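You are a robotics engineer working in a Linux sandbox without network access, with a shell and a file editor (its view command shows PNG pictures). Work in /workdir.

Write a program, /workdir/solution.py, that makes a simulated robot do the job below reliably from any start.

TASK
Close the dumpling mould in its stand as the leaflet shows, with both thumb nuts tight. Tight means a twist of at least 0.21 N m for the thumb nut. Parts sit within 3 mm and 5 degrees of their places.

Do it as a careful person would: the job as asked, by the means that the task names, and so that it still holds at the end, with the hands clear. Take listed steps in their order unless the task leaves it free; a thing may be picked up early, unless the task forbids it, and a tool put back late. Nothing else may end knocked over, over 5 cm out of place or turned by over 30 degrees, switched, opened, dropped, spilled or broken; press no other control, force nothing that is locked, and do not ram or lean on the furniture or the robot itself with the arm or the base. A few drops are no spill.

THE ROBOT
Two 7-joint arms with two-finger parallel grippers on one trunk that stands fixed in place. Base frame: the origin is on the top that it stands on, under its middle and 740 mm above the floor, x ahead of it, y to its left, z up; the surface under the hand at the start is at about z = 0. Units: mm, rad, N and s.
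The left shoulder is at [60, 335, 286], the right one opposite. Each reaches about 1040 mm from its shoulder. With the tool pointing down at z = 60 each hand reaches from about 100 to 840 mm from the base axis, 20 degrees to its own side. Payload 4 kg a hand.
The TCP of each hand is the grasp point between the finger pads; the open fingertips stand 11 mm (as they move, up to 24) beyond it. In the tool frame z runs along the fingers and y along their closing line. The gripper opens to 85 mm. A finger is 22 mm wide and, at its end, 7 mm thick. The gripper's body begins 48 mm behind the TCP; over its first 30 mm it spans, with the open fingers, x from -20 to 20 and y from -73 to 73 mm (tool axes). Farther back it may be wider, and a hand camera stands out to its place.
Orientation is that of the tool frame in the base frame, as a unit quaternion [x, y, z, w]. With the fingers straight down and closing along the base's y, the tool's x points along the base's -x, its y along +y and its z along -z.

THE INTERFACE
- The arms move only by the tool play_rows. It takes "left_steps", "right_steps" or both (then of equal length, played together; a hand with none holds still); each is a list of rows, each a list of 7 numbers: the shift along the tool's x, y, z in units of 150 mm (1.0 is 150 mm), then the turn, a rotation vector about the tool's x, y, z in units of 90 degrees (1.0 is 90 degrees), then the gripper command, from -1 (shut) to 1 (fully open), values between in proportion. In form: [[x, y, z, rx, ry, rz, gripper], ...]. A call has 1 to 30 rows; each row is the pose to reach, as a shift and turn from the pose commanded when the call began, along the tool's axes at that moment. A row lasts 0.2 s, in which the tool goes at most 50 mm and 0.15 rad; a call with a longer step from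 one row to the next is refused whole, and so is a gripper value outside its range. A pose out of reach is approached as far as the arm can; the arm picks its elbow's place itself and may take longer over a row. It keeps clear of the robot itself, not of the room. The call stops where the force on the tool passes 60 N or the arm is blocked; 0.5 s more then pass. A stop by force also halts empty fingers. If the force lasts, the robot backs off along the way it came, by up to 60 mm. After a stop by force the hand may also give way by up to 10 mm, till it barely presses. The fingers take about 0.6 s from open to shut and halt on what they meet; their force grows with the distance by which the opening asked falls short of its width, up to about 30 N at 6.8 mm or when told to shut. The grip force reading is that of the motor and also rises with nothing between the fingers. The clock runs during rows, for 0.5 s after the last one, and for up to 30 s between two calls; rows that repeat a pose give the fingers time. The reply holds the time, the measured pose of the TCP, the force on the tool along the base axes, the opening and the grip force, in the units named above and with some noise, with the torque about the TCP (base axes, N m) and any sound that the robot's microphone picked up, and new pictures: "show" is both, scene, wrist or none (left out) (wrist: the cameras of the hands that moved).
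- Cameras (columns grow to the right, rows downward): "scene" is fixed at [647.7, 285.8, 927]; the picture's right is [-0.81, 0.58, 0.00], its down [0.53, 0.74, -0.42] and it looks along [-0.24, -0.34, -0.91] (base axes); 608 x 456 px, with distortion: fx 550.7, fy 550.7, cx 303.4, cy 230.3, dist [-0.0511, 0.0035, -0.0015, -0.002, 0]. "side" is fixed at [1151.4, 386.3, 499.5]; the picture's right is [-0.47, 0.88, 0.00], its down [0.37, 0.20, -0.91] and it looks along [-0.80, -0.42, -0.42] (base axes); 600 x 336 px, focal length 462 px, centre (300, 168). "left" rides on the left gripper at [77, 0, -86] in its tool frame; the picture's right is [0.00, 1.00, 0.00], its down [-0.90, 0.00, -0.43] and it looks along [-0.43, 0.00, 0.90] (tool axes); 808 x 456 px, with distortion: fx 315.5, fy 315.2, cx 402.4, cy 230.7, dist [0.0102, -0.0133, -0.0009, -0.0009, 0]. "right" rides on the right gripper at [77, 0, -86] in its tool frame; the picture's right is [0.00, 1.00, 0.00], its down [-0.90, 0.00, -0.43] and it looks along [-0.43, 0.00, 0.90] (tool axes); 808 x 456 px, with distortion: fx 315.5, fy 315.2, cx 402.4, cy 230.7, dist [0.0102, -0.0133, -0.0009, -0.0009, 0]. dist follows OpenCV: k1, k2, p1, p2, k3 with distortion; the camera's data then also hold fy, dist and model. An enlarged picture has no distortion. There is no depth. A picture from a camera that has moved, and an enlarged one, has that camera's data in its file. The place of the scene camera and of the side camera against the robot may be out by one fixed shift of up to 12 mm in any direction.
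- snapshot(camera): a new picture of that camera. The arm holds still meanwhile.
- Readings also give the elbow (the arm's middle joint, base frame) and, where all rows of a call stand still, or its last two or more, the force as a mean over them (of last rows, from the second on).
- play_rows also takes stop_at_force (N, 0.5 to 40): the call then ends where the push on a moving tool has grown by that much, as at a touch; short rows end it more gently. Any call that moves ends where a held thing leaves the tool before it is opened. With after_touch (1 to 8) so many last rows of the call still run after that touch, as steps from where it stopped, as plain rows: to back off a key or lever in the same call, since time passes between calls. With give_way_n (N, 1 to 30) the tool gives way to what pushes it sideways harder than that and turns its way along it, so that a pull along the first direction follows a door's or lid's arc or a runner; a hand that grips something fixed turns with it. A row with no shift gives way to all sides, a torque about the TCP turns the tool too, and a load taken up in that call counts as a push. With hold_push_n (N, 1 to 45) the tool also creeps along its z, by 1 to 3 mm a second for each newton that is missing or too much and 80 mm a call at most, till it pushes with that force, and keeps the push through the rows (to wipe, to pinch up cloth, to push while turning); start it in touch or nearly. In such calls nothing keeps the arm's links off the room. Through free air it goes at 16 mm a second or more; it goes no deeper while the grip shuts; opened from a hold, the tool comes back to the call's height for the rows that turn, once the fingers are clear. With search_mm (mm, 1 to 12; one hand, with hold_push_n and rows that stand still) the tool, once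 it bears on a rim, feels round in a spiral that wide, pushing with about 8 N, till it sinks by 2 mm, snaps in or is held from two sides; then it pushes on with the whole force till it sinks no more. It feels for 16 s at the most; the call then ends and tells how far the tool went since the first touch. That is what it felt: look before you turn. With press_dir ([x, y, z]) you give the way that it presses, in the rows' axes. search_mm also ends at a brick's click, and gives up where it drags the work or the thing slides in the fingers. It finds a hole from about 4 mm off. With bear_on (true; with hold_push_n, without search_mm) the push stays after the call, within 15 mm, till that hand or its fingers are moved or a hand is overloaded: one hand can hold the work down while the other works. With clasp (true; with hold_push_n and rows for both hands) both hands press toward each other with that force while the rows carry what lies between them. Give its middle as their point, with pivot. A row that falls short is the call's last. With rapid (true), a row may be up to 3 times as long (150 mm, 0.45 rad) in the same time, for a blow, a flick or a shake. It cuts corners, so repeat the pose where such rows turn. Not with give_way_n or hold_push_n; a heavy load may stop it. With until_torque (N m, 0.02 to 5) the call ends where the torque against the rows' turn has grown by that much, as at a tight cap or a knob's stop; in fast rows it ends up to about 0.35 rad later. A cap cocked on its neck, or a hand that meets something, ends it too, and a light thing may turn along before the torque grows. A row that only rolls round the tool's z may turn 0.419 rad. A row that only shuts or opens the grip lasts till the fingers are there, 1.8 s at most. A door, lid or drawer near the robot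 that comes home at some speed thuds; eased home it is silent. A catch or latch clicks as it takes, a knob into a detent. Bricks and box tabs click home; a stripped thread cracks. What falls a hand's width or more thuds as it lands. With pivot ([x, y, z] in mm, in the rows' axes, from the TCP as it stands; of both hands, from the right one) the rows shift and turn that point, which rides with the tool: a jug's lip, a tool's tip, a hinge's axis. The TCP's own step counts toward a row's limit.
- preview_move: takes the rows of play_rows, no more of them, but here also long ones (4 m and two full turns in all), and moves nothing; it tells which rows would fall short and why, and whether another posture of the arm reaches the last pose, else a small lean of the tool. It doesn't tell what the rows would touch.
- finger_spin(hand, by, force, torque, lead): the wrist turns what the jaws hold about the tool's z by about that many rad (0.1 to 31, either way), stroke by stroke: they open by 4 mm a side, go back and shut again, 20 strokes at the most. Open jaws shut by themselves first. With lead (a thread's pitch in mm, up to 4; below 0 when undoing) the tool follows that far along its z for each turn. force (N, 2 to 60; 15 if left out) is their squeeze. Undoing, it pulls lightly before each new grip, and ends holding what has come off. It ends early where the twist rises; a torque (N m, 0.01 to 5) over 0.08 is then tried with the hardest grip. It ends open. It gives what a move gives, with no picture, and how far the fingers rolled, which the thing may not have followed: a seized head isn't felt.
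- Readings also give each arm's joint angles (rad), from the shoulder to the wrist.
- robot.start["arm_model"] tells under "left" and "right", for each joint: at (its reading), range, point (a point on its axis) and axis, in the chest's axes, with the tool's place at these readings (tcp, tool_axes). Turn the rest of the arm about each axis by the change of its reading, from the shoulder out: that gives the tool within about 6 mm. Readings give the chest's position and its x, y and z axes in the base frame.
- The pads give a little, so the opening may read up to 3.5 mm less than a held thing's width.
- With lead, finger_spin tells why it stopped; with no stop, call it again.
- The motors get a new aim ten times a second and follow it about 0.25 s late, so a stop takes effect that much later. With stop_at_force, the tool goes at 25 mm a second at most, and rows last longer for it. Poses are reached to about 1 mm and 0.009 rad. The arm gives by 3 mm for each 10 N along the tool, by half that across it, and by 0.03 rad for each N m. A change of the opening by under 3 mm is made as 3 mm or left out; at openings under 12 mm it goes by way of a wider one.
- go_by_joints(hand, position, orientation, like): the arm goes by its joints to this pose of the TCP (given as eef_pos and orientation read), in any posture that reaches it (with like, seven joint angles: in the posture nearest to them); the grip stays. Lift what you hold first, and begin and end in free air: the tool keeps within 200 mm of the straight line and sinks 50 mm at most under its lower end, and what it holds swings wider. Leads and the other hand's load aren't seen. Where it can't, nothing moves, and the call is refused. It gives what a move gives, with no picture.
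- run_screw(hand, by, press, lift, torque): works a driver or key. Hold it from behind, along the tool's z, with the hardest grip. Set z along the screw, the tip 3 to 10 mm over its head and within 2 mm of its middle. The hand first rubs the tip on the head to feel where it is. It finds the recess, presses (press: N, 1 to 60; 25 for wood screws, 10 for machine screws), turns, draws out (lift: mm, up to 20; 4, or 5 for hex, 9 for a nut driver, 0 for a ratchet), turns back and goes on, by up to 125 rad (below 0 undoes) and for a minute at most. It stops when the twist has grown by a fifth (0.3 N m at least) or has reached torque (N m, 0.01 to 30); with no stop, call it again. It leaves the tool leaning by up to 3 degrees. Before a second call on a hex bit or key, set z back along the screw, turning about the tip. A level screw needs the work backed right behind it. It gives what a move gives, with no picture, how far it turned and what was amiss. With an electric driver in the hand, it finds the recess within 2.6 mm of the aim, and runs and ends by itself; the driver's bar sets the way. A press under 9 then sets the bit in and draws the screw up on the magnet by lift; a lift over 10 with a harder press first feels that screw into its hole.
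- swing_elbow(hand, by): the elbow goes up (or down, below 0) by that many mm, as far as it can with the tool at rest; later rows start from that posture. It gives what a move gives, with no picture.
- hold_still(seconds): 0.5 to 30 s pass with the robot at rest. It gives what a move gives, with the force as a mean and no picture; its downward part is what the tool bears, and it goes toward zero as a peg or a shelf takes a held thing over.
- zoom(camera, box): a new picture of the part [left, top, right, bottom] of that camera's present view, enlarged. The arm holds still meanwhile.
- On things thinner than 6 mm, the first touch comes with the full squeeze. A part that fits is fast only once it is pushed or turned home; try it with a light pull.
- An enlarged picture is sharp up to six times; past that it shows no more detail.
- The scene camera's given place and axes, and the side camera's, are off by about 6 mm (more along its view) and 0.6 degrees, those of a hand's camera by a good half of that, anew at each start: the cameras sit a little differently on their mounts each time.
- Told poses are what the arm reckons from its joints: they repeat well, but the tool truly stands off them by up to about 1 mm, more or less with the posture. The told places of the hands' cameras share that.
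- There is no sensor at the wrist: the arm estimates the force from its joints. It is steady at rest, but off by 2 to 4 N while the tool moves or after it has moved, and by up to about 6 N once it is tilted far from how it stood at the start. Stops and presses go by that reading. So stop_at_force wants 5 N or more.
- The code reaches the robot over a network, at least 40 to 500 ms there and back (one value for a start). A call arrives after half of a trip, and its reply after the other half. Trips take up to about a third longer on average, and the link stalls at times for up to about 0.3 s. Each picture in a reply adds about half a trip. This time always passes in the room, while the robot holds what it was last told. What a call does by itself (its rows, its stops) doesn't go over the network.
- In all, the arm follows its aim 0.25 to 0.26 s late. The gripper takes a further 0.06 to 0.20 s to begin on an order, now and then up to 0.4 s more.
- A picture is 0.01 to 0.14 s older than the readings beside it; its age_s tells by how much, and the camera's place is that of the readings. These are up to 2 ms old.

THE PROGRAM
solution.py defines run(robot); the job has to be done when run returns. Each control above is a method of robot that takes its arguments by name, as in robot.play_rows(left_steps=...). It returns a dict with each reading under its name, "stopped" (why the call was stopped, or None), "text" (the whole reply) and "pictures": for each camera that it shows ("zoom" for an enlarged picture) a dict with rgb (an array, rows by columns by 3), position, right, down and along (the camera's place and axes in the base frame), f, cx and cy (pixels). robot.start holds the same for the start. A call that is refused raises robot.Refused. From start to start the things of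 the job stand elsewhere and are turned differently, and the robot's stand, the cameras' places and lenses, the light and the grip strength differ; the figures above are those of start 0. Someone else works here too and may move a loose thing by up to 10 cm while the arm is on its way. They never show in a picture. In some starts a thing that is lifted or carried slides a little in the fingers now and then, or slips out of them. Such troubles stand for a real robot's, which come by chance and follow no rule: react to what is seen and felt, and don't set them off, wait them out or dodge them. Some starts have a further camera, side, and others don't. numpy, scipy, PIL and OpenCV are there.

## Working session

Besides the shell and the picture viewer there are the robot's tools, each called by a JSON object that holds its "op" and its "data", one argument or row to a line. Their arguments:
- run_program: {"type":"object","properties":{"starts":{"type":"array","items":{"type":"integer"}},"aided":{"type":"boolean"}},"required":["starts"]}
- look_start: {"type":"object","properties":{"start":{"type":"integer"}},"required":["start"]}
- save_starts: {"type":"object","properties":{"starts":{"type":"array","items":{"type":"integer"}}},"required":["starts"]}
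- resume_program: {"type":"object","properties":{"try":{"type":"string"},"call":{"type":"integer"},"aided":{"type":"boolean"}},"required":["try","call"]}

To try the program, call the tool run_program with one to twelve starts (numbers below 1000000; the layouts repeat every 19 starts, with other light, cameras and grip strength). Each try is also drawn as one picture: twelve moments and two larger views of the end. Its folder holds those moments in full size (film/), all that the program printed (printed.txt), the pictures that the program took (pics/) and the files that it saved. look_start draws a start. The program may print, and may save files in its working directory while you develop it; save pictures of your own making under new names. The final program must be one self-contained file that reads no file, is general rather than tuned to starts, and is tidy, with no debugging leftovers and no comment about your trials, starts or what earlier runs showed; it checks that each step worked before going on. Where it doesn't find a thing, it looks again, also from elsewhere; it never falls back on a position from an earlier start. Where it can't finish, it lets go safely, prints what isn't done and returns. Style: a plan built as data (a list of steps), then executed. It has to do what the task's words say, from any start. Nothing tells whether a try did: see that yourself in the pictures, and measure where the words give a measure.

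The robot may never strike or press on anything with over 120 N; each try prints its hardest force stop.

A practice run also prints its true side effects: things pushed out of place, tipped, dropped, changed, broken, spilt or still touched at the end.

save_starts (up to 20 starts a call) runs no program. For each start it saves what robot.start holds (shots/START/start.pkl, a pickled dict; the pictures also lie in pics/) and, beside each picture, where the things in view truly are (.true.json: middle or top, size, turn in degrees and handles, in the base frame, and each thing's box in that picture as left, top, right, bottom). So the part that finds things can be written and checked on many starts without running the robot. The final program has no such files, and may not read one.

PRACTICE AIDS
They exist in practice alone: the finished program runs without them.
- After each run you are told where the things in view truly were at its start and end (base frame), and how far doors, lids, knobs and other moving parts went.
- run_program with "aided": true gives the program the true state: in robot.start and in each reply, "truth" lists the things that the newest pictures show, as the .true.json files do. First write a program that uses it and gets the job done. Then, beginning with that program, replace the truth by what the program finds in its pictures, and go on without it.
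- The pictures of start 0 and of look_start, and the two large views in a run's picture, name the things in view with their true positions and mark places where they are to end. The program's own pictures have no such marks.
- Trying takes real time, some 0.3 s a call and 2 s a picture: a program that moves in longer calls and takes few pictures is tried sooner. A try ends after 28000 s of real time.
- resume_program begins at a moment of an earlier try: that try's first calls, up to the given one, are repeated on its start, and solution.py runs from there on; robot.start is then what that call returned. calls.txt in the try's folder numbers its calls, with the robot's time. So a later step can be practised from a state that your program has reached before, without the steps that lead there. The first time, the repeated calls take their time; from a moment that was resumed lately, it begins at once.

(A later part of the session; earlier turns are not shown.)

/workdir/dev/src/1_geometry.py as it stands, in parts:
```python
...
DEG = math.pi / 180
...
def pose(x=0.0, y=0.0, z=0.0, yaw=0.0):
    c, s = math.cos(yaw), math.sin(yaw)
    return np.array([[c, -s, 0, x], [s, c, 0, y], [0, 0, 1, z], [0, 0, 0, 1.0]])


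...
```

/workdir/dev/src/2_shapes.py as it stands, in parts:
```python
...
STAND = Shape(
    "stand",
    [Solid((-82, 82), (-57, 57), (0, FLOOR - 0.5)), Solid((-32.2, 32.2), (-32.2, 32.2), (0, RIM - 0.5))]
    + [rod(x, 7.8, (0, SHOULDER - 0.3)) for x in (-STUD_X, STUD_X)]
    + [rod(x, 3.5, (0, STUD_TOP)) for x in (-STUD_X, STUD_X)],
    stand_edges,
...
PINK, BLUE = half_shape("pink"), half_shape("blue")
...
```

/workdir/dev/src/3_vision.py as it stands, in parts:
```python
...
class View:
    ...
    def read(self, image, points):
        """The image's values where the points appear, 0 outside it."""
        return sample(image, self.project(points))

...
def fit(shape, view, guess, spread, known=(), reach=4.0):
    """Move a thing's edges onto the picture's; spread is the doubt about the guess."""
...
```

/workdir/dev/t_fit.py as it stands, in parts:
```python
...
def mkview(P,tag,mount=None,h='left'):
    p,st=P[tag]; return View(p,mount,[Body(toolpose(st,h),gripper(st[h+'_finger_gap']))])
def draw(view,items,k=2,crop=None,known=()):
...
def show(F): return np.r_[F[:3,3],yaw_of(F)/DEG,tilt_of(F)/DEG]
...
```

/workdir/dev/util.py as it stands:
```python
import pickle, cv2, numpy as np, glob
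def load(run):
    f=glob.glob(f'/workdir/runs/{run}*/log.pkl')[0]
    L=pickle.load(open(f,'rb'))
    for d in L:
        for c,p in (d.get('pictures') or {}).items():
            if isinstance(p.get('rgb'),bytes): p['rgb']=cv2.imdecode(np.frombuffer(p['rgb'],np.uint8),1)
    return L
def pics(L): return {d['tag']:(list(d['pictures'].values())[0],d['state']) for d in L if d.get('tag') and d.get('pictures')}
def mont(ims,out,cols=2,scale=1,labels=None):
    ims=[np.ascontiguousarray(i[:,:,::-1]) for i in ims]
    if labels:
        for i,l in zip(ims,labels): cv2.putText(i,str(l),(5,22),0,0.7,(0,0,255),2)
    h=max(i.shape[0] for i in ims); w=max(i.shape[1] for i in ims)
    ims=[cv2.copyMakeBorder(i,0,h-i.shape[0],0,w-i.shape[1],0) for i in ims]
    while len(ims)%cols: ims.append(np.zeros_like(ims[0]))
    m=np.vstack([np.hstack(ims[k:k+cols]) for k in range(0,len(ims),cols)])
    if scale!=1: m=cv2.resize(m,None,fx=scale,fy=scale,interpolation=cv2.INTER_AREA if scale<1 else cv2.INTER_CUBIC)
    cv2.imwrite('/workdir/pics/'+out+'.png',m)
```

View /workdir/runs/019_start8/film.png

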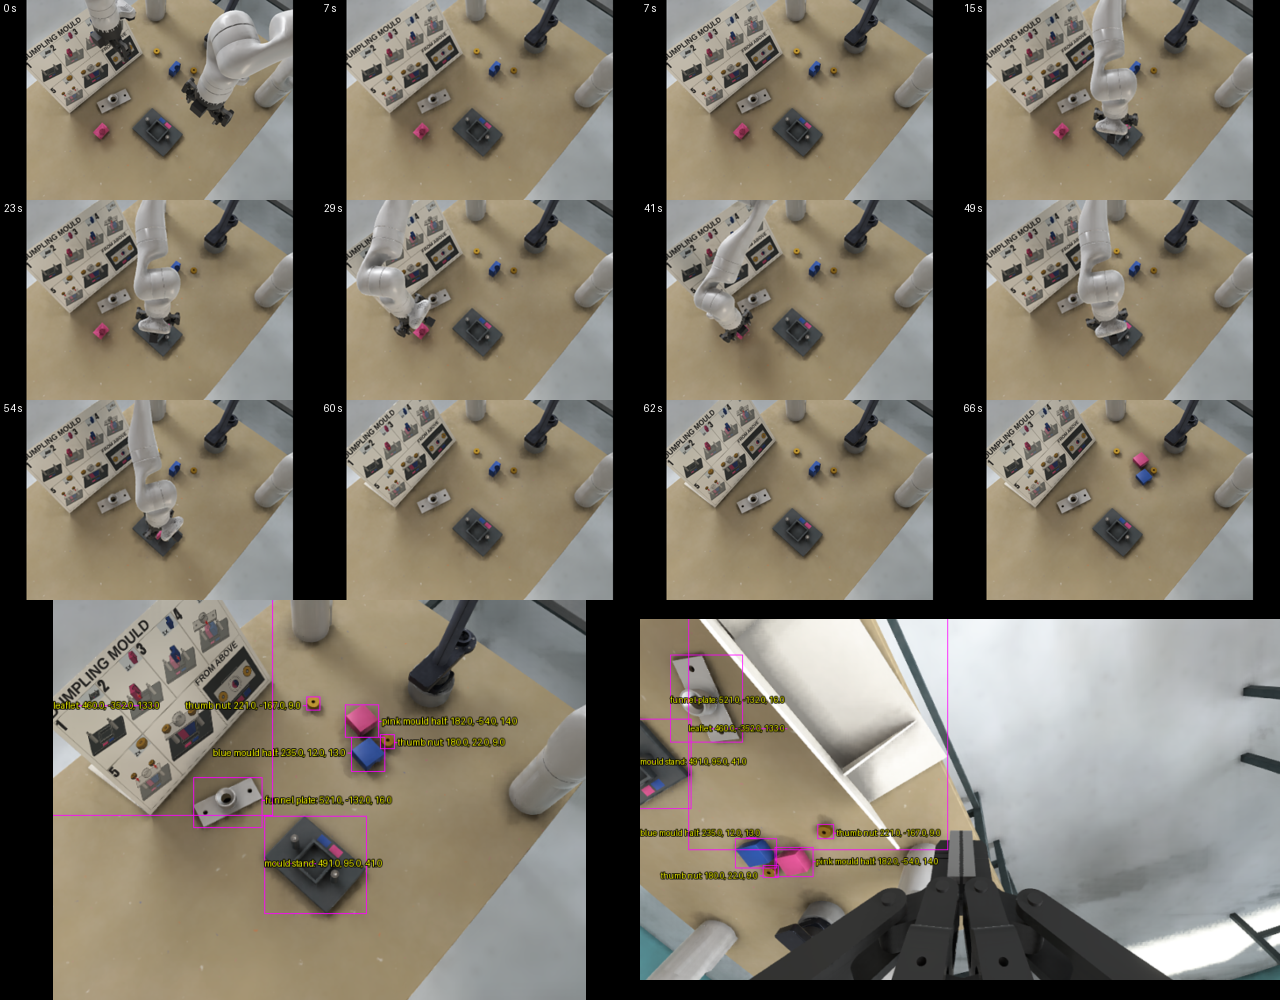

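```bash
cd /workdir/dev; cat >> t_fit.py <<'EOF'
def mount_of(run,hand):
    import re,glob
    m=re.findall(r'calibrate\('+hand+r'\) -> None \[(.*?)\] \[(.*?)\] \[(.*?)\]',open(glob.glob(f'/workdir/runs/{run}*/trace.txt')[0]).read())[-1]
    s=np.array(m[2].split(),float)
    return np.r_[np.array(m[0].split(),float),np.array(m[1].split(),float)*DEG], pose(s[0],s[1],0,s[3]*DEG)
EOF
cat > t_v.py <<'EOF'
from t_fit import *
L=load('019_start8'); P=pics(L)
for e in L:
    if e['n'] in (25,30): print(e['n'],[(t['name'],t['centre'],t['yaw'],t['tilt']) for t in e['truth']])
mount,S=mount_of('019_start8','right')
ims=[]
v=mkview(P,8,None,'right'); f=fit(STAND,v,pose(492.57,93.93,0,-88.32*DEG),(6,6,4.3,.008,.008,.2)); print(show(f.frame),f.quality)
ims.append(draw(v,[(STAND,f)],2,(900,800)))
v=mkview(P,30,mount,'right'); f=fit(PINK,v,pose(488.77,108.07,110.38,-88.4*DEG),(4,2,4,.01,.1,.03)); print(show(f.frame),f.quality)
ims.append(draw(v,[(PINK,f)],2,(900,800)))
mont(ims,'a',2)
EOF
python3 t_v.py
```

```text
25 [('mould stand', [491.0, 95.0, 41.0], -89.0, 0), ('pink mould half', [646.0, -63.0, 26.0], 94.0, 0), ('blue mould half', [239.0, -40.0, 26.0], 96.0, 0), ('funnel plate', [521.0, -132.0, 16.0], 162.0, 0), ('thumb nut', [180.0, 22.0, 9.0], -90.0, 0), ('thumb nut', [221.0, -167.0, 9.0], 26.0, 0), ('leaflet', [475.0, -314.0, 133.0], 178.0, 0)]
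30 [('mould stand', [491.0, 95.0, 41.0], -89.0, 0), ('pink mould half', [489.0, 106.0, 105.0], -89.0, 1), ('blue mould half', [239.0, -40.0, 26.0], 96.0, 0), ('funnel plate', [521.0, -132.0, 16.0], 162.0, 0), ('thumb nut', [180.0, 22.0, 9.0], -90.0, 0), ('thumb nut', [221.0, -167.0, 9.0], 26.0, 0), ('leaflet', [475.0, -314.0, 133.0], 178.0, 0)]
[493.03  93.05  -1.98 -88.28   0.14] 0.5
[489.04 107.76 110.86 -88.41   3.77] 0.3684210526315789
```

View /workdir/pics/a.png

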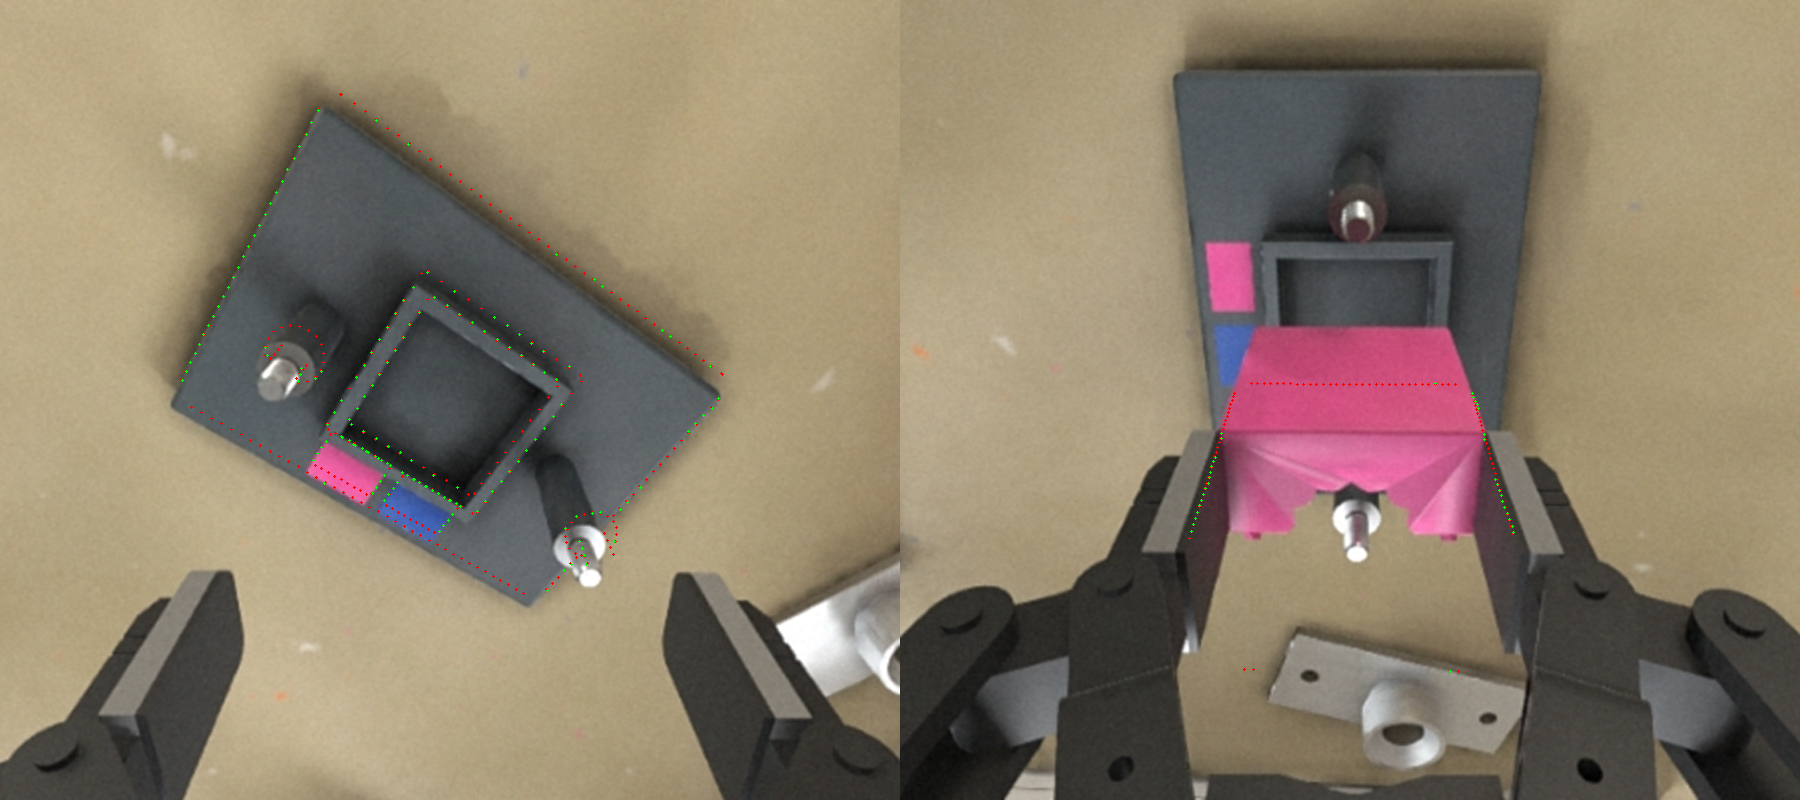

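```bash
cd /workdir/dev; wc -l src/*; cat src/1_geometry.py src/2_shapes.py
```

```text
  167 src/1_geometry.py
  113 src/2_shapes.py
  225 src/3_vision.py
  227 src/4_arms.py
  531 src/5_cell.py
   57 src/6_plan.py
 1320 total
"""Close the dumpling mould in its stand and tighten both thumb nuts.

The parts are found by their colours and placed by fitting their outlines to
pictures from the hand cameras, which are first calibrated on the stand.
Lengths are in mm, angles in rad; a pose is a 4 x 4 matrix in the base frame.
"""
import itertools
import math
from collections import namedtuple
from functools import cached_property, lru_cache

import cv2
import numpy as np
from numpy.linalg import inv, norm
from scipy.optimize import least_squares
from scipy.spatial.transform import Rotation

DEG = math.pi / 180
DOWN = np.diag([-1.0, 1.0, -1.0, 1.0])
HALF_TURN = np.diag([-1.0, -1.0, 1.0, 1.0])


class Trouble(Exception):
    """Something went wrong that a fresh attempt at the step may mend."""


# ---------------------------------------------------------------- geometry

def pose(x=0.0, y=0.0, z=0.0, yaw=0.0):
    c, s = math.cos(yaw), math.sin(yaw)
    return np.array([[c, -s, 0, x], [s, c, 0, y], [0, 0, 1, z], [0, 0, 0, 1.0]])


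def twist(six):
    """The pose made of a shift and a rotation vector."""
    result = pose(*six[:3])
    result[:3, :3] = Rotation.from_rotvec(six[3:]).as_matrix()
    return result


def untwist(frame):
    return np.r_[frame[:3, 3], Rotation.from_matrix(frame[:3, :3]).as_rotvec()]


def turn(x=0.0, y=0.0, z=0.0):
    return twist([0, 0, 0, x, y, z])


def apply(frame, points):
    return np.asarray(points, float) @ frame[:3, :3].T + frame[:3, 3]


def wrap(angle):
    return (angle + math.pi) % (2 * math.pi) - math.pi


def yaw_of(frame):
    return math.atan2(frame[1, 0] - frame[0, 1], frame[0, 0] + frame[1, 1])


def tilt_of(frame):
    return math.acos(np.clip(frame[2, 2], -1, 1))


def apart(a, b):
    """Distance between two poses, seen from above."""
    return norm(a[:2, 3] - b[:2, 3])


def ring(x, y, z, radius, count):
    angles = np.arange(count) * 2 * math.pi / count
    return [(x + radius * math.cos(a), y + radius * math.sin(a), z) for a in angles]


def border(half_x, half_y, z, count_x, count_y):
    """Points round a level rectangle."""
    xs, ys = np.linspace(-half_x, half_x, count_x), np.linspace(-half_y, half_y, count_y)
    return [(x, y, z) for x in xs for y in ys if abs(x) == half_x or abs(y) == half_y]


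class Solid:
    """An upright box, or the cylinder within it, in the frame of its owner."""

    def __init__(self, xs, ys, zs, cylinder=False):
        self.low, self.high = np.array([sorted(xs), sorted(ys), sorted(zs)], float).T
        self.middle, self.half = (self.low + self.high) / 2, (self.high - self.low) / 2
        self.cylinder = cylinder

    def grid(self, spacing=1e6):
        """Points all over the surface; with no spacing, the corners."""
        counts = np.ceil(2 * self.half / spacing).astype(int) + 1
        unit = np.array(list(itertools.product(*[np.linspace(-1, 1, n) for n in counts])))
        unit = unit[np.abs(unit).max(1) == 1]
        if self.cylinder and spacing < 1e6:
            unit[:, :2] /= np.maximum(norm(unit[:, :2], axis=1), 1)[:, None]
        return self.middle + unit * self.half

    def distance(self, points):
        out = np.abs(points - self.middle) - self.half
        if self.cylinder:
            out = np.c_[norm(points[:, :2] - self.middle[:2], axis=1) - self.half[0], out[:, 2]]
        return norm(np.maximum(out, 0), axis=1) + np.minimum(out.max(1), 0)

    def hides(self, eye, points):
        rays = points - eye
        rays[np.abs(rays) < 1e-9] = 1e-9
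        a, b = (self.low - eye) / rays, (self.high - eye) / rays
        enter, leave = np.minimum(a, b).max(1), np.maximum(a, b).min(1)
        if self.cylinder:
            offset, flat = eye[:2] - self.middle[:2], (rays[:, :2] ** 2).sum(1)
            nearest = -(rays[:, :2] @ offset) / flat
            chord = nearest ** 2 - (offset @ offset - self.half[0] ** 2) / flat
            chord = np.where(chord > 0, np.sqrt(np.abs(chord)), -1.0)
            enter, leave = np.maximum(enter, nearest - chord), np.minimum(leave, nearest + chord)
        return np.maximum(enter, 0) < np.minimum(leave, 1 - 1.0 / norm(rays, axis=1)) - 0.003


def rod(x, radius, zs):
    return Solid((x - radius, x + radius), (-radius, radius), zs, cylinder=True)


# Edges are arrays whose rows hold a point and the direction of the edge there.

def line(a, b, spacing):
    a, b = np.array(a, float), np.array(b, float)
    length = norm(b - a)
    along = np.linspace(1.5, length - 1.5, max(2, round(length / spacing)))[:, None]
    return np.c_[a + along * (b - a) / length, np.tile((b - a) / length, (len(along), 1))]


def rectangle(x, y, z, half_x, half_y, spacing):
    corners = [(x + i * half_x, y + j * half_y, z) for i, j in ((-1, -1), (1, -1), (1, 1), (-1, 1))]
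    return np.vstack([line(corners[k - 1], corners[k], spacing) for k in range(4)])


def circle(x, z, radius, count):
    out = np.array(ring(0, 0, 0, 1, count))
    return np.c_[out * radius + (x, 0, z), np.cross((0, 0, 1), out)]


def outline(box, rounding, eye, spacing):
    """The silhouette of a box with rounded edges, running anticlockwise as seen."""
    half, lines = box.half - rounding, []
    for k, a, b in itertools.product(range(3), (-1, 1), (-1, 1)):
        along, first, second = np.roll(np.eye(3), -k, axis=0) * [[1], [a], [b]]
        middle = box.middle + (first + second) * half
        sight = eye - middle
        if (sight @ first > rounding) == (sight @ second > rounding):
            continue
        out = np.cross(along, sight)
        out *= np.sign(out @ (first + second)) / norm(out)
        along = along * np.sign(np.cross(along, sight) @ out) * (half[k] - rounding / 2)
        lines.append(line(middle + rounding * out - along, middle + rounding * out + along, spacing))
    return np.vstack(lines)


def flanks(cylinder, eye, spacing):
    """The two straight sides of a cylinder's silhouette."""
    sight = eye[:2] - cylinder.middle[:2]
    spread = math.acos(min(1.0, cylinder.half[0] / norm(sight)))
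    lines = []
    for angle in math.atan2(sight[1], sight[0]) + np.array([-spread, spread]):
        xy = cylinder.middle[:2] + cylinder.half[0] * np.array([math.cos(angle), math.sin(angle)])
        lines.append(line((*xy, cylinder.low[2]), (*xy, cylinder.high[2]), spacing))
    return np.vstack(lines)


# ---------------------------------------------------------------- the things
# Each thing's frame lies in the middle of its underside. The stand's x runs
# from the pink mark to the blue one; a half's x points out of its cavity.

FLOOR, RIM, SHOULDER, STUD_TOP = 14.0, 25.2, 66.0, 82.0
STUD_X, PLATE_THICKNESS, HALF_THICKNESS = 52.0, 6.0, 26.0
LEAFLET_SLANT = 62 * DEG

BASE = Solid((-85, 85), (-60, 60), (0, FLOOR))
BLOCK = Solid((-13, 13), (-26, 26), (0, 52))
SLAB = Solid((-68, 68), (-28, 28), (0, PLATE_THICKNESS))
KNURL = rod(0, 14.6, (5, 17))
STUDS = [rod(x, 4, (SHOULDER, STUD_TOP - 1)) for x in (-STUD_X, STUD_X)]
MARKS = {"pink": (-16, -46), "blue": (16, -46)}

# probes: (colour, weight, points) groups that tell where a thing may be.
# period: the turn after which it looks the same, 0 for a round thing.
Shape = namedtuple("Shape", "name solids edges probes period colour")


def stand_edges(eye):
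    edges = [outline(BASE, 4.1, eye, 4), rectangle(0, 0, RIM, 26.8, 26.8, 5),
             rectangle(0, 0, RIM, 32.7, 32.7, 5)]
    edges += [rectangle(x, y, FLOOR, 13, 8, 3) for x, y in MARKS.values()]
    for stud in STUDS:
        edges += [circle(stud.middle[0], SHOULDER, 8, 20), flanks(stud, eye, 4)]
    return np.vstack(edges)


def half_edges(eye):
    edges = outline(BLOCK, 1.25, eye, 1.5)
    x, y, z = edges[:, 0], np.abs(edges[:, 1]), edges[:, 2]
    return edges[~((x > 11) & (((y < 16) & (z > 50)) | ((y > 18.5) & (y < 24))))]


def plate_edges(eye):
    return np.vstack([rectangle(0, 0, 5.8, 68, 28, 4), circle(-STUD_X, 5.8, 4.9, 24),
                      circle(STUD_X, 5.8, 4.9, 24), circle(0, 32, 21, 20),
                      circle(0, 32, 18, 20), circle(0, 25, 10.9, 20)])


def nut_edges(eye):
    return np.vstack([circle(0, 17.2, 14, 48), circle(0, 17.2, 4.35, 32)])


def half_shape(colour):
    probes = [(colour, 2.0, border(10, 23, 4, 2, 3) + border(10, 23, 49, 2, 2)),
              ("table", 0.3, border(35, 48, 0, 3, 4))]
    return Shape(f"{colour} half", [BLOCK], half_edges, probes, math.pi, colour)


def on_leaflet(xs, heights):
    return [(x, h * math.cos(LEAFLET_SLANT), h * math.sin(LEAFLET_SLANT)) for x in xs for h in heights]


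STAND = Shape(
    "stand",
    [Solid((-82, 82), (-57, 57), (0, FLOOR - 0.5)), Solid((-32.2, 32.2), (-32.2, 32.2), (0, RIM - 0.5))]
    + [rod(x, 7.8, (0, SHOULDER - 0.3)) for x in (-STUD_X, STUD_X)]
    + [rod(x, 3.5, (0, STUD_TOP)) for x in (-STUD_X, STUD_X)],
    stand_edges,
    [("dark", 1.0, border(79, 54, 12, 6, 5)), ("table", 0.7, border(95, 70, 6, 6, 5))],
    math.pi, None)
PINK, BLUE = half_shape("pink"), half_shape("blue")
PLATE = Shape(
    "funnel plate",
    [Solid((-68, 68), (-28, 28), (0, 5.5)), rod(0, 20.7, (0, 24.5))],
    plate_edges,
    [("light", 1.0, border(64, 24, 6, 7, 3)), ("table", 1.0, border(75, 35, 5, 7, 4))],
    math.pi, None)
NUT = Shape(
    "thumb nut", [KNURL, rod(0, 9, (0, 5))], nut_edges,
    [("brass", 1.0, ring(0, 0, 16, 10.5, 12)), ("table", 0.7, ring(0, 0, 10, 23, 12))],
    0, None)
LEAFLET = Shape(
    "leaflet", [Solid((-212, 212), (0, 110), (0, 300))], None,
    [("table", 1.0, [(x, -14, 0) for x in np.linspace(-195, 195, 9)]),
     ("table", 0.3, [(x, y, 0) for x in (-226, 226) for y in (0, 15)]),
     ("light", 1.0, on_leaflet(np.linspace(-198, 198, 9), (12, 146, 262))),
     ("dark", 1.0, on_leaflet((80, 180), (32,)) + on_leaflet((80, 130, 180), (106,))
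      + on_leaflet((-60, 0, 20), (52,)))],
    2 * math.pi, None)

Body = namedtuple("Body", "frame solids")


def body(shape, frame):
    """A thing's solids at its place."""
    if shape is LEAFLET:
        frame = frame @ turn(x=LEAFLET_SLANT - math.pi / 2)
    return Body(frame, shape.solids)


def finger_tip(opening):
    """How far the fingertips stand beyond the TCP."""
    return 24 - 54 * (1 - math.sqrt(1 - ((opening / 2 - 5) / 57) ** 2))


def gripper(opening):
    """The gripper's solids in the tool frame."""
    inner, tip = opening / 2, finger_tip(opening)
    solids = [Solid((-21, 21), (-42, 42), (-80, -47))]
    for side in (-1, 1):
        for half_x, ys, zs in ((11, (0.3, 7.5), (-38, 0)), (9, (7, 14), (-38, -11)),
                               (14, (-2, 24), (-60, -37)), (16, (10, 42), (-85, -44))):
            solids.append(Solid((-half_x, half_x), [side * (inner + y) for y in ys], np.add(zs, tip)))
    return solids


WRIST = [Solid((45, 100), (-25, 25), (-125, -66)), Solid((30, 100), (-50, 50), (-210, -125)),
         rod(0, 55, (-370, -80))]
```

```bash
cd /workdir/dev; cat src/3_vision.py
```

```text
# ---------------------------------------------------------------- seeing

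Fit = namedtuple("Fit", "frame quality count matches")


class View:
    """One picture, its camera, and the bodies known to block its sight."""

    def __init__(self, picture, mount=None, blockers=()):
        self.picture, self.mount, self.blockers = picture, mount, list(blockers)
        self.rgb = np.asarray(picture["rgb"], np.float32)
        u, _, v = np.linalg.svd(np.array([picture[k] for k in ("right", "down", "along")], float).T)
        self.told = pose(*picture["position"])
        self.told[:3, :3] = u @ v
        self.camera = self.told if mount is None else self.told @ twist(mount)

    @property
    def eye(self):
        return self.camera[:3, 3]

    def project(self, points, camera=None):
        """Pixels of points; those that the lens can't see land far outside."""
        local = apply(inv(self.camera if camera is None else camera), points)
        x, y = (local[..., k] / np.maximum(local[..., 2], 1e-3) for k in (0, 1))
        lens = self.picture
        k1, k2, p1, p2, k3 = lens.get("dist", (0, 0, 0, 0, 0))
        r = np.minimum(x * x + y * y, 2.6)
        swell = 1 + r * (k1 + r * (k2 + r * k3))
        u = x * swell + 2 * p1 * x * y + p2 * (r + 2 * x * x)
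        v = y * swell + 2 * p2 * x * y + p1 * (r + 2 * y * y)
        pixels = np.stack([lens["f"] * u + lens["cx"], lens.get("fy", lens["f"]) * v + lens["cy"]], -1)
        return np.where((r < 2.6)[..., None], pixels, -1e4)

    @cached_property
    def shade(self):
        return cv2.GaussianBlur(16 * np.sqrt(self.rgb), (0, 0), 0.7)

    @cached_property
    def colours(self):
        """For each colour a map from 0 to 1, judged against the table's own tan."""
        level = np.log(cv2.GaussianBlur(self.rgb, (0, 0), 0.8) + 8)
        red, blue, bright = level[..., 0] - level[..., 1], level[..., 2] - level[..., 1], level[..., 1]
        tan = (red > -0.03) & (red < 0.3) & (blue < -0.13) & (blue > -0.45)
        if tan.mean() > 0.02:
            red, blue, bright = (m - np.median(m[tan]) for m in (red, blue, bright))

        def ramp(value, none, full):
            return np.clip((value - none) / (full - none), 0, 1)

        grey = ramp(blue, 0.06, 0.13) * ramp(blue, 0.6, 0.45) * ramp(red, 0.25, 0.1)
        brass = ramp(blue, -0.15, -0.4)
        glare = ramp(bright, 0.3, 0.45) * cv2.dilate(brass, np.ones((41, 41)))
        return {"table": ramp(np.abs(blue), 0.15, 0.08) * ramp(np.abs(red), 0.25, 0.15),
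                "dark": grey * ramp(bright, -0.2, -0.45),
                "light": np.maximum(grey * ramp(bright, -0.65, -0.4), ramp(bright, 0.35, 0.5) * (1 - brass)),
                "pink": ramp(red, 0.15, 0.55) * ramp(blue, 0.05, 0.25),
                "blue": ramp(blue, 0.35, 0.6) * ramp(red, -0.1, -0.27),
                "brass": np.maximum(brass, glare)}

    def mask(self, bodies):
        """1 where none of the bodies covers the picture, else 0."""
        clear = np.ones(self.rgb.shape[:2], np.float32)
        for frame, solids in bodies:
            for solid in solids:
                pixels = self.project(apply(frame, solid.grid(max(solid.half) / 3)))
                pixels = pixels[pixels[:, 0] > -9e3]
                if len(pixels) > 2:
                    cv2.fillConvexPoly(clear, cv2.convexHull(pixels.round().astype(np.int32)), 0)
        return clear

    def read(self, image, points):
        """The image's values where the points appear, 0 outside it."""
        return sample(image, self.project(points))

    def sees(self, points, bodies=()):
        pixels = self.project(points)
        seen = ((pixels > 3) & (pixels < np.array(self.rgb.shape[1::-1]) - 4)).all(1)
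        for frame, solids in [*self.blockers, *bodies]:
            eye, local = apply(inv(frame), self.eye), apply(inv(frame), points)
            for solid in solids:
                seen &= ~solid.hides(eye, local)
        return seen

    def share(self, colour, points):
        """How much of the colour shows at the points in sight; None if few are."""
        seen = self.sees(points)
        if seen.mean() < 0.4:
            return None
        return float(self.read(self.colours[colour], points[seen][None]).mean())


def sample(image, pixels):
    return cv2.remap(image, pixels.astype(np.float32), None, cv2.INTER_LINEAR)


def search(shape, views, around, radius, cell, known=(), count=1):
    """The likeliest places (score, pose) of a thing standing on the table."""
    span = max(norm(np.array(points)[:, :2], axis=1).max() for _, _, points in shape.probes)
    size, pad = 2 * math.ceil(radius / cell) + 1, math.ceil(span / cell) + 1
    axis = (np.arange(size + 2 * pad) - size // 2 - pad) * cell
    xs, ys = np.meshgrid(around[0] + axis, around[1] + axis, indexing="ij")
    masks = [view.mask([*view.blockers, *known]) for view in views]
    layers = {}
    for colour, z in {(colour, p[2]) for colour, _, points in shape.probes for p in points}:
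        points = np.stack([xs, ys, np.full(xs.shape, z)], -1)
        total, weight = 0.02 * 0.4, 0.02
        for view, mask in zip(views, masks):
            both = view.read(np.dstack([view.colours[colour] * mask, mask]), points)
            total, weight = total + both[..., 0], weight + both[..., 1]
        layers[colour, z] = cv2.GaussianBlur(total / weight, (0, 0), 0.8)

    best, best_yaw = np.zeros((size, size)), np.zeros((size, size))
    turns = max(1, math.ceil(shape.period / min(10 * DEG, 1.5 * cell / span)))
    for yaw in np.arange(turns) * shape.period / turns:
        score = 1.0
        for colour, weight, points in shape.probes:
            cells = np.round(apply(pose(yaw=yaw), points)[:, :2] / cell).astype(int) + pad
            total = sum(layers[colour, p[2]][i:i + size, j:j + size] for p, (i, j) in zip(points, cells))
            score = score * (total / len(points)) ** weight
        best_yaw[score > best] = yaw
        best = np.maximum(best, score)

    xs, ys, places = xs[pad:-pad, pad:-pad], ys[pad:-pad, pad:-pad], []
    for _ in range(count):
        at = np.unravel_index(best.argmax(), best.shape)
        places.append((float(best[at]), pose(xs[at], ys[at], 0, best_yaw[at])))
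        best[np.hypot(xs - xs[at], ys - ys[at]) < 0.9 * span] = 0
    return places


def find_edges(image, pixels, normals, reach, signed):
    """Offsets along the normals to the edges nearby, and how strong these are."""
    steps = np.arange(-reach - 1.5, reach + 1.51, 0.5)
    lanes = pixels[:, None] + normals[:, None] * steps[:, None]
    side = (normals[:, ::-1] * (1, -1))[:, None]
    profile = sum(sample(image, lanes + k * side) for k in (-1, 0, 1)) / 3
    change = profile[:, :-2] - profile[:, 2:]
    change, steps = (np.maximum(change, 0) if signed else norm(change, axis=2)), steps[1:-1]
    before, here, after = change[:, :-2], change[:, 1:-1], change[:, 2:]
    merit = here * (here >= before) * (here >= after) * np.exp(-(steps[1:-1] / reach) ** 2)
    at = np.arange(len(pixels)), merit.argmax(1)
    bend = np.minimum(before[at] - 2 * here[at] + after[at], -1e-6)
    offsets = steps[1:-1][at[1]] + 0.25 * np.clip((before[at] - after[at]) / bend, -1, 1)
    return offsets, here[at] * (merit[at] > 0)


def fit(shape, view, guess, spread, known=(), reach=4.0):
    """Move a thing's edges onto the picture's; spread is the doubt about the guess."""
    spread, state = np.array(spread, float), np.zeros(6)
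    schedule = [reach]
    while schedule[-1] > 0.5:
        schedule.append(schedule[-1] * 0.7)
    for reach in schedule + schedule[-1:]:
        frame = guess @ twist(state)
        edges = shape.edges(apply(inv(frame), view.eye))
        others = [] if shape.colour else [body(shape, frame)]
        edges = edges[view.sees(apply(frame, edges[:, :3]), [*known, *others])]
        if len(edges) < 15:
            return Fit(frame, 0.0, 0, None)
        points = edges[:, :3]
        pixels = view.project(apply(frame, points))
        along = view.project(apply(frame, points + 0.1 * edges[:, 3:])) - pixels
        normals = along[:, ::-1] * (-1, 1) / np.maximum(norm(along, axis=1), 1e-9)[:, None]
        scale = view.picture["f"] / norm(frame[:3, 3] - view.eye)
        by_colour = shape.colour is not None and reach > 0.9
        image = 100 * view.colours[shape.colour] if by_colour else view.shade
        offsets, strength = find_edges(image, pixels, normals, max(1.5, reach * scale), by_colour)
        trust = np.clip((strength - 1.5) / 5, 0, 1)
        slopes = np.stack([((view.project(apply(guess @ twist(state + nudge), points)) - pixels) * normals).sum(1)
                           for nudge in 1e-4 * np.eye(6)], 1) / 1e-4
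        step, tolerance = np.zeros(6), max(0.4, 0.3 * reach * scale)
        for width in (3, 2, 1, 1, 1):
            weights = trust / (1 + ((offsets - slopes @ step) / (width * tolerance)) ** 2) ** 2 / (1 + tolerance) ** 2
            step = np.linalg.solve(slopes.T @ (slopes * weights[:, None]) + np.diag(spread ** -2),
                                   slopes.T @ (weights * offsets) - state / spread ** 2)
        state += step
    good = (np.abs(offsets - slopes @ step) < 0.8) & (strength > 3)
    matches = points[good], (pixels + normals * offsets[:, None])[good], normals[good]
    return Fit(guess @ twist(state), float(good.mean()), int(good.sum()), matches)


def calibrate(sightings):
    """The camera's error on its mount, from (view, fit) pairs of the standing stand."""
    first = sightings[0][1].frame
    spread = np.r_[[4.0] * 3, [0.4 * DEG] * 3, 20, 20, 0.4, 0.1, [0.25] * 3 * len(sightings)]

    def stand(x):
        return pose(*(x[6:9] + (*first[:2, 3], 0)), yaw_of(first) + x[9])

    def errors(x):
        parts = [x / spread]
        for (view, found), shift in zip(sightings, x[10:].reshape(-1, 3)):
            points, pixels, normals = found.matches
            seen = view.project(apply(stand(x), points) + shift, view.told @ twist(x[:6]))
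            parts.append(((seen - pixels) * normals).sum(1))
        return np.concatenate(parts)

    result = least_squares(errors, np.zeros(len(spread)), x_scale=spread)
    return result.x[:6], stand(result.x), float(np.sqrt(np.mean(result.fun ** 2)))


def marks_agree(view, stand):
    """Positive if the stand's marks show where this pose has them, negative if turned round."""
    total = 0.0
    for sign, frame in ((1, stand), (-1, stand @ HALF_TURN)):
        for colour, (x, y) in MARKS.items():
            total += sign * (view.share(colour, apply(frame, ring(x, y - 1, FLOOR, 4.5, 8))) or 0)
    return total


def facing(view, shape, frame):
    """A half's pose turned the right way round, or None if this view can't tell.

    Only from behind does the camera look through the mouth of the cavity.
    """
    if apply(inv(frame), view.eye)[0] > 0:
        frame = frame @ HALF_TURN
    x, y, z = apply(inv(frame), view.eye) - (9, 0, 52)
    mouth = view.share(shape.colour, apply(frame, [(i, j, 52) for i in (8, 10) for j in (-5, 0, 5)]))
    cheeks = view.share(shape.colour, apply(frame, [(i, j, 52) for i in (-2, 4) for j in (-17.5, 17.5)]))
    if -x < max(0.27 * z, 0.8 * abs(y)) or mouth is None or cheeks is None or cheeks < 0.55:
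        return None
    if mouth < 0.3 * cheeks:
        return frame
    return frame @ HALF_TURN if mouth > 0.7 * cheeks else None
```

```bash
cd /workdir/dev; cat src/4_arms.py
```

```text
# ---------------------------------------------------------------- the arms

ROW_UNITS = np.array([150.0] * 3 + [math.pi / 2] * 3)
CRUISE = 145.0

Load = namedtuple("Load", "shape hold width")


def heading(tool):
    return yaw_of(tool @ DOWN)


def raised(tool, height=CRUISE):
    return pose(z=max(0.0, height - tool[2, 3])) @ tool


def blend(a, b, step=40.0, spin=None):
    """Tool poses a row apart from a to b, turning by spin about the vertical."""
    if spin is None:
        spin = wrap(heading(b) - heading(a))
    shift, lean = b[:3, 3] - a[:3, 3], untwist(inv(pose(yaw=spin) @ a) @ b)[3:]
    count = math.ceil(max(1, norm(shift) / step, (abs(spin) + norm(lean)) / 0.14))
    poses = []
    for share in np.arange(1, count + 1) / count:
        poses.append(pose(yaw=share * spin) @ a @ turn(*(share * lean)))
        poses[-1][:3, 3] = a[:3, 3] + share * shift
    return poses


def rolls(tool, angle):
    count = max(1, math.ceil(abs(angle) / 0.4))
    return [tool @ pose(yaw=angle * k / count) for k in range(1, count + 1)]


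class Chain:
    """An arm's joints, to tell beforehand how it would stand at a pose."""

    def __init__(self, start, hand):
        model, chest = start["arm_model"][hand], pose(*start["chest position"])
        chest[:3, :3] = np.array(start["chest axes"]).T
        self.home, self.limits = np.array(model["at"]), np.array(model["range"])
        self.points, self.axes = apply(chest, model["point"]), np.array(model["axis"]) @ chest[:3, :3].T
        self.axes /= norm(self.axes, axis=1)[:, None]
        tool = pose(*model["tcp"])
        tool[:3, :3] = np.array(model["tool_axes"]).T
        self.tool, self.shoulder = chest @ tool, self.points[1]
        self.winding = round(-self.axes[6] @ self.tool[:3, 2])  # last joint's turn per turn of the heading

    def forward(self, joints):
        """The tool's pose, and each joint's place and axis."""
        turns = Rotation.from_rotvec(self.axes * (joints - self.home)[:, None]).as_matrix()
        frame, points, axes = np.eye(4), [], []
        for point, axis, rotation in zip(self.points, self.axes, turns):
            points.append(frame[:3, :3] @ point + frame[:3, 3])
            axes.append(frame[:3, :3] @ axis)
            step = pose(*(point - rotation @ point))
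            step[:3, :3] = rotation
            frame = frame @ step
        return frame @ self.tool, np.array(points), np.array(axes)

    def solve(self, joints, target):
        """Joint angles near the given ones, the last one unlimited; None if out of reach."""
        low, high = self.limits[:6].T + np.array([[0.05, 0.05, 0.05, 0.33, 0.05, 0.05], [-0.05] * 6])
        joints = joints.copy()
        for _ in range(60):
            tool, points, axes = self.forward(joints)
            error = np.r_[target[:3, 3] - tool[:3, 3], 300 * untwist(target @ inv(tool))[3:]]
            if norm(error) < 0.5:
                return joints
            slopes = np.vstack([np.cross(axes, tool[:3, 3] - points).T, 300 * axes.T]) * (1, 1, 0.4, 1, 1, 1, 3)
            error *= min(1, 120 / norm(error))
            joints += slopes.T @ np.linalg.solve(slopes @ slopes.T + 100 * np.eye(6), error) * (1, 1, 0.4, 1, 1, 1, 3)
            joints[:6] = np.clip(joints[:6], low, high)
        return None

    def limbs(self, joints):
        """Points along the upper arm and the forearm."""
        shoulder, elbow, wrist = self.forward(joints)[1][[1, 3, 5]]
        return np.vstack([np.linspace(shoulder, elbow, 10), np.linspace(elbow, wrist, 10)])


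class Arm:
    """One arm with its gripper and its camera."""

    def __init__(self, robot, hand):
        self.robot, self.hand, self.chain = robot, hand, Chain(robot.start, hand)
        self.note(robot.start)
        self.aim, self.opening, self.mount, self.load = self.tool, self.gap, None, None

    def note(self, reply):
        self.tool = pose(*reply[f"{self.hand}_eef_pos"])
        self.tool[:3, :3] = Rotation.from_quat(reply[f"{self.hand}_orientation"]).as_matrix()
        self.joints = np.array(reply[f"{self.hand}_joint angles"])
        self.gap, self.torque = reply[f"{self.hand}_finger_gap"], reply[f"{self.hand}_ft_torque"][2]
        return reply.get("stopped")

    def play(self, poses, openings=None, **guards):
        """Pass through poses that are a row apart; returns why it stopped, if it did."""
        openings = openings or [self.opening] * len(poses)
        self.opening = openings[-1]
        for first in range(0, len(poses), 21):
            batch = poses[first:first + 21]
            rows = [[*(untwist(inv(self.aim) @ frame) / ROW_UNITS).tolist(), min(1.0, opening / 42.5 - 1)]
                    for frame, opening in zip(batch, openings[first:])]
            stopped = self.note(self.robot.play_rows(**{f"{self.hand}_steps": rows}, **guards))
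            error = untwist(inv(batch[-1]) @ self.tool)
            if not stopped and (norm(error[:3]) > 12 or norm(error[3:]) > 0.12):
                stopped = "it fell short of its goal"
            self.aim = self.tool if stopped else batch[-1]
            if self.load and self.gap < self.load.width - 6:
                name, self.load = self.load.shape.name, None
                raise Trouble(f"the {name} slipped out of the fingers")
            if stopped:
                return stopped
        return None

    def follow(self, poses):
        """Move through free air, and keep the reckoned aim in step with the readings."""
        stopped = self.play(poses + poses[-1:])
        if stopped:
            raise Trouble(f"the {self.hand} arm was stopped: {stopped}")
        error = untwist(inv(self.aim) @ self.tool)
        shift, angle = norm(error[:3]), norm(error[3:])
        self.aim = self.aim @ twist(error * np.repeat([1 if shift > 1.6 else 0.35, 1 if angle > 0.015 else 0.35], 3))
        return shift

    def glide(self, target, step=40.0):
        """Go straight to a pose in free air."""
        for _ in range(3):
            if self.follow(blend(self.aim, target, step)) < 1.0:
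                break

    def feel(self, target, step=2.0):
        """Creep to a pose; False if something is in the way."""
        stopped = self.play(blend(self.aim, target, step) + [target], stop_at_force=9)
        return not stopped and norm(self.tool[:3, 3] - target[:3, 3]) < 3.0

    def grip(self, opening):
        self.opening = opening
        rows = [[0.0] * 6 + [min(1.0, opening / 42.5 - 1)]]
        self.note(self.robot.play_rows(**{f"{self.hand}_steps": rows}))

    def roll(self, angle, **guards):
        """Turn the tool about its own axis; returns why it stopped, if it did."""
        return self.play(rolls(self.aim, angle), **guards)

    def regrip(self, target, width):
        """Let go of a nut, roll back to the target and take hold again."""
        poses = [self.aim, *rolls(self.aim, wrap(heading(self.aim) - heading(target))), target]
        if self.play(poses + [target] * 2, [width + 9] * len(poses) + [0, 0]) or abs(self.gap - width) > 2.5:
            raise Trouble("the fingers missed the nut")

    def look(self):
        picture = self.robot.snapshot(camera=self.hand)["pictures"][self.hand]
        return View(picture, self.mount, [Body(self.tool, gripper(self.gap))])

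    def strain(self, tool):
        """How near the wrist's stop the arm would stand at a pose; None if out of reach."""
        joints = self.chain.solve(self.joints, raised(tool))
        if joints is not None:
            joints = self.chain.solve(joints, tool)
        return None if joints is None else max(0.0, abs(wrap(joints[6])) - 2.3)


@lru_cache(maxsize=None)
def hand_points(opening):
    return np.vstack([solid.grid(7) for solid in gripper(opening)] + [solid.grid(16) for solid in WRIST])


def clearance(points, bodies):
    """The least distance from the points to the bodies."""
    least = math.inf
    for frame, solids in bodies:
        local = apply(inv(frame), points)
        least = min(least, *(solid.distance(local).min() for solid in solids))
    return least


def room(tool, opening, bodies, load=None):
    """The least distance from a hand, and what it holds, to the bodies."""
    points = [hand_points(round(opening))]
    if load:
        points += [apply(load.hold, solid.grid(7)) for solid in load.shape.solids]
    return clearance(apply(tool, np.vstack(points)), bodies)


def routes(start, goal, spin):
    """Ways between two poses by the cruising height, the shortest first."""
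    a, b = raised(start), raised(goal)
    yield blend(start, a) + blend(a, b, spin=spin) + blend(b, goal)
    vias = list(itertools.product((280, 400, 520), (-300, -150, 0, 150, 300), (CRUISE, 250, 380)))
    vias += [(*a[:2, 3], b[2, 3]), (*b[:2, 3], a[2, 3]), (*a[:2, 3], 380), (*b[:2, 3], 380)]
    for via in sorted(vias, key=lambda via: norm(via - a[:3, 3]) + norm(via - b[:3, 3])):
        before, after = (pose(*(via - end[:3, 3])) @ end for end in (a, b))
        yield (blend(start, a) + blend(a, before) + blend(before, after, spin=spin)
               + blend(after, b) + blend(b, goal))


def plan_route(arm, goal, bodies):
    """Poses that take the arm to the goal clear of the bodies, or None."""
    def stances(poses):
        joints, found = arm.joints, []
        for tool in poses[2::3] + poses[-1:]:
            joints = arm.chain.solve(joints, tool)
            if joints is None or clearance(arm.chain.limbs(joints), bodies) < 62:
                return None
            found.append(joints)
        return found

    def clear(poses):
        level = [tool for tool in poses if apart(tool, arm.aim) > 1 or tool[2, 3] > CRUISE - 1]
        return all(room(tool, opening, bodies, arm.load) > min(5, leeway) for tool in level)

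    opening = arm.gap if arm.load else arm.opening
    leeway = min(room(tool, opening, bodies, arm.load) for tool in (raised(arm.aim), goal)) - 1
    spin = wrap(heading(goal) - heading(arm.aim))
    for number, poses in enumerate(routes(arm.aim, goal, spin)):
        found = clear(poses) and stances(poses)
        if found and abs(found[-1][6]) > math.pi:
            unwound = spin - arm.chain.winding * math.copysign(2 * math.pi, found[-1][6])
            poses = next(itertools.islice(routes(arm.aim, goal, unwound), number, None))
            found = clear(poses) and stances(poses)
        if found:
            return [tool for tool, last in zip(poses, [arm.aim] + poses) if norm(tool - last) > 1e-6] or [goal]
    return None
```

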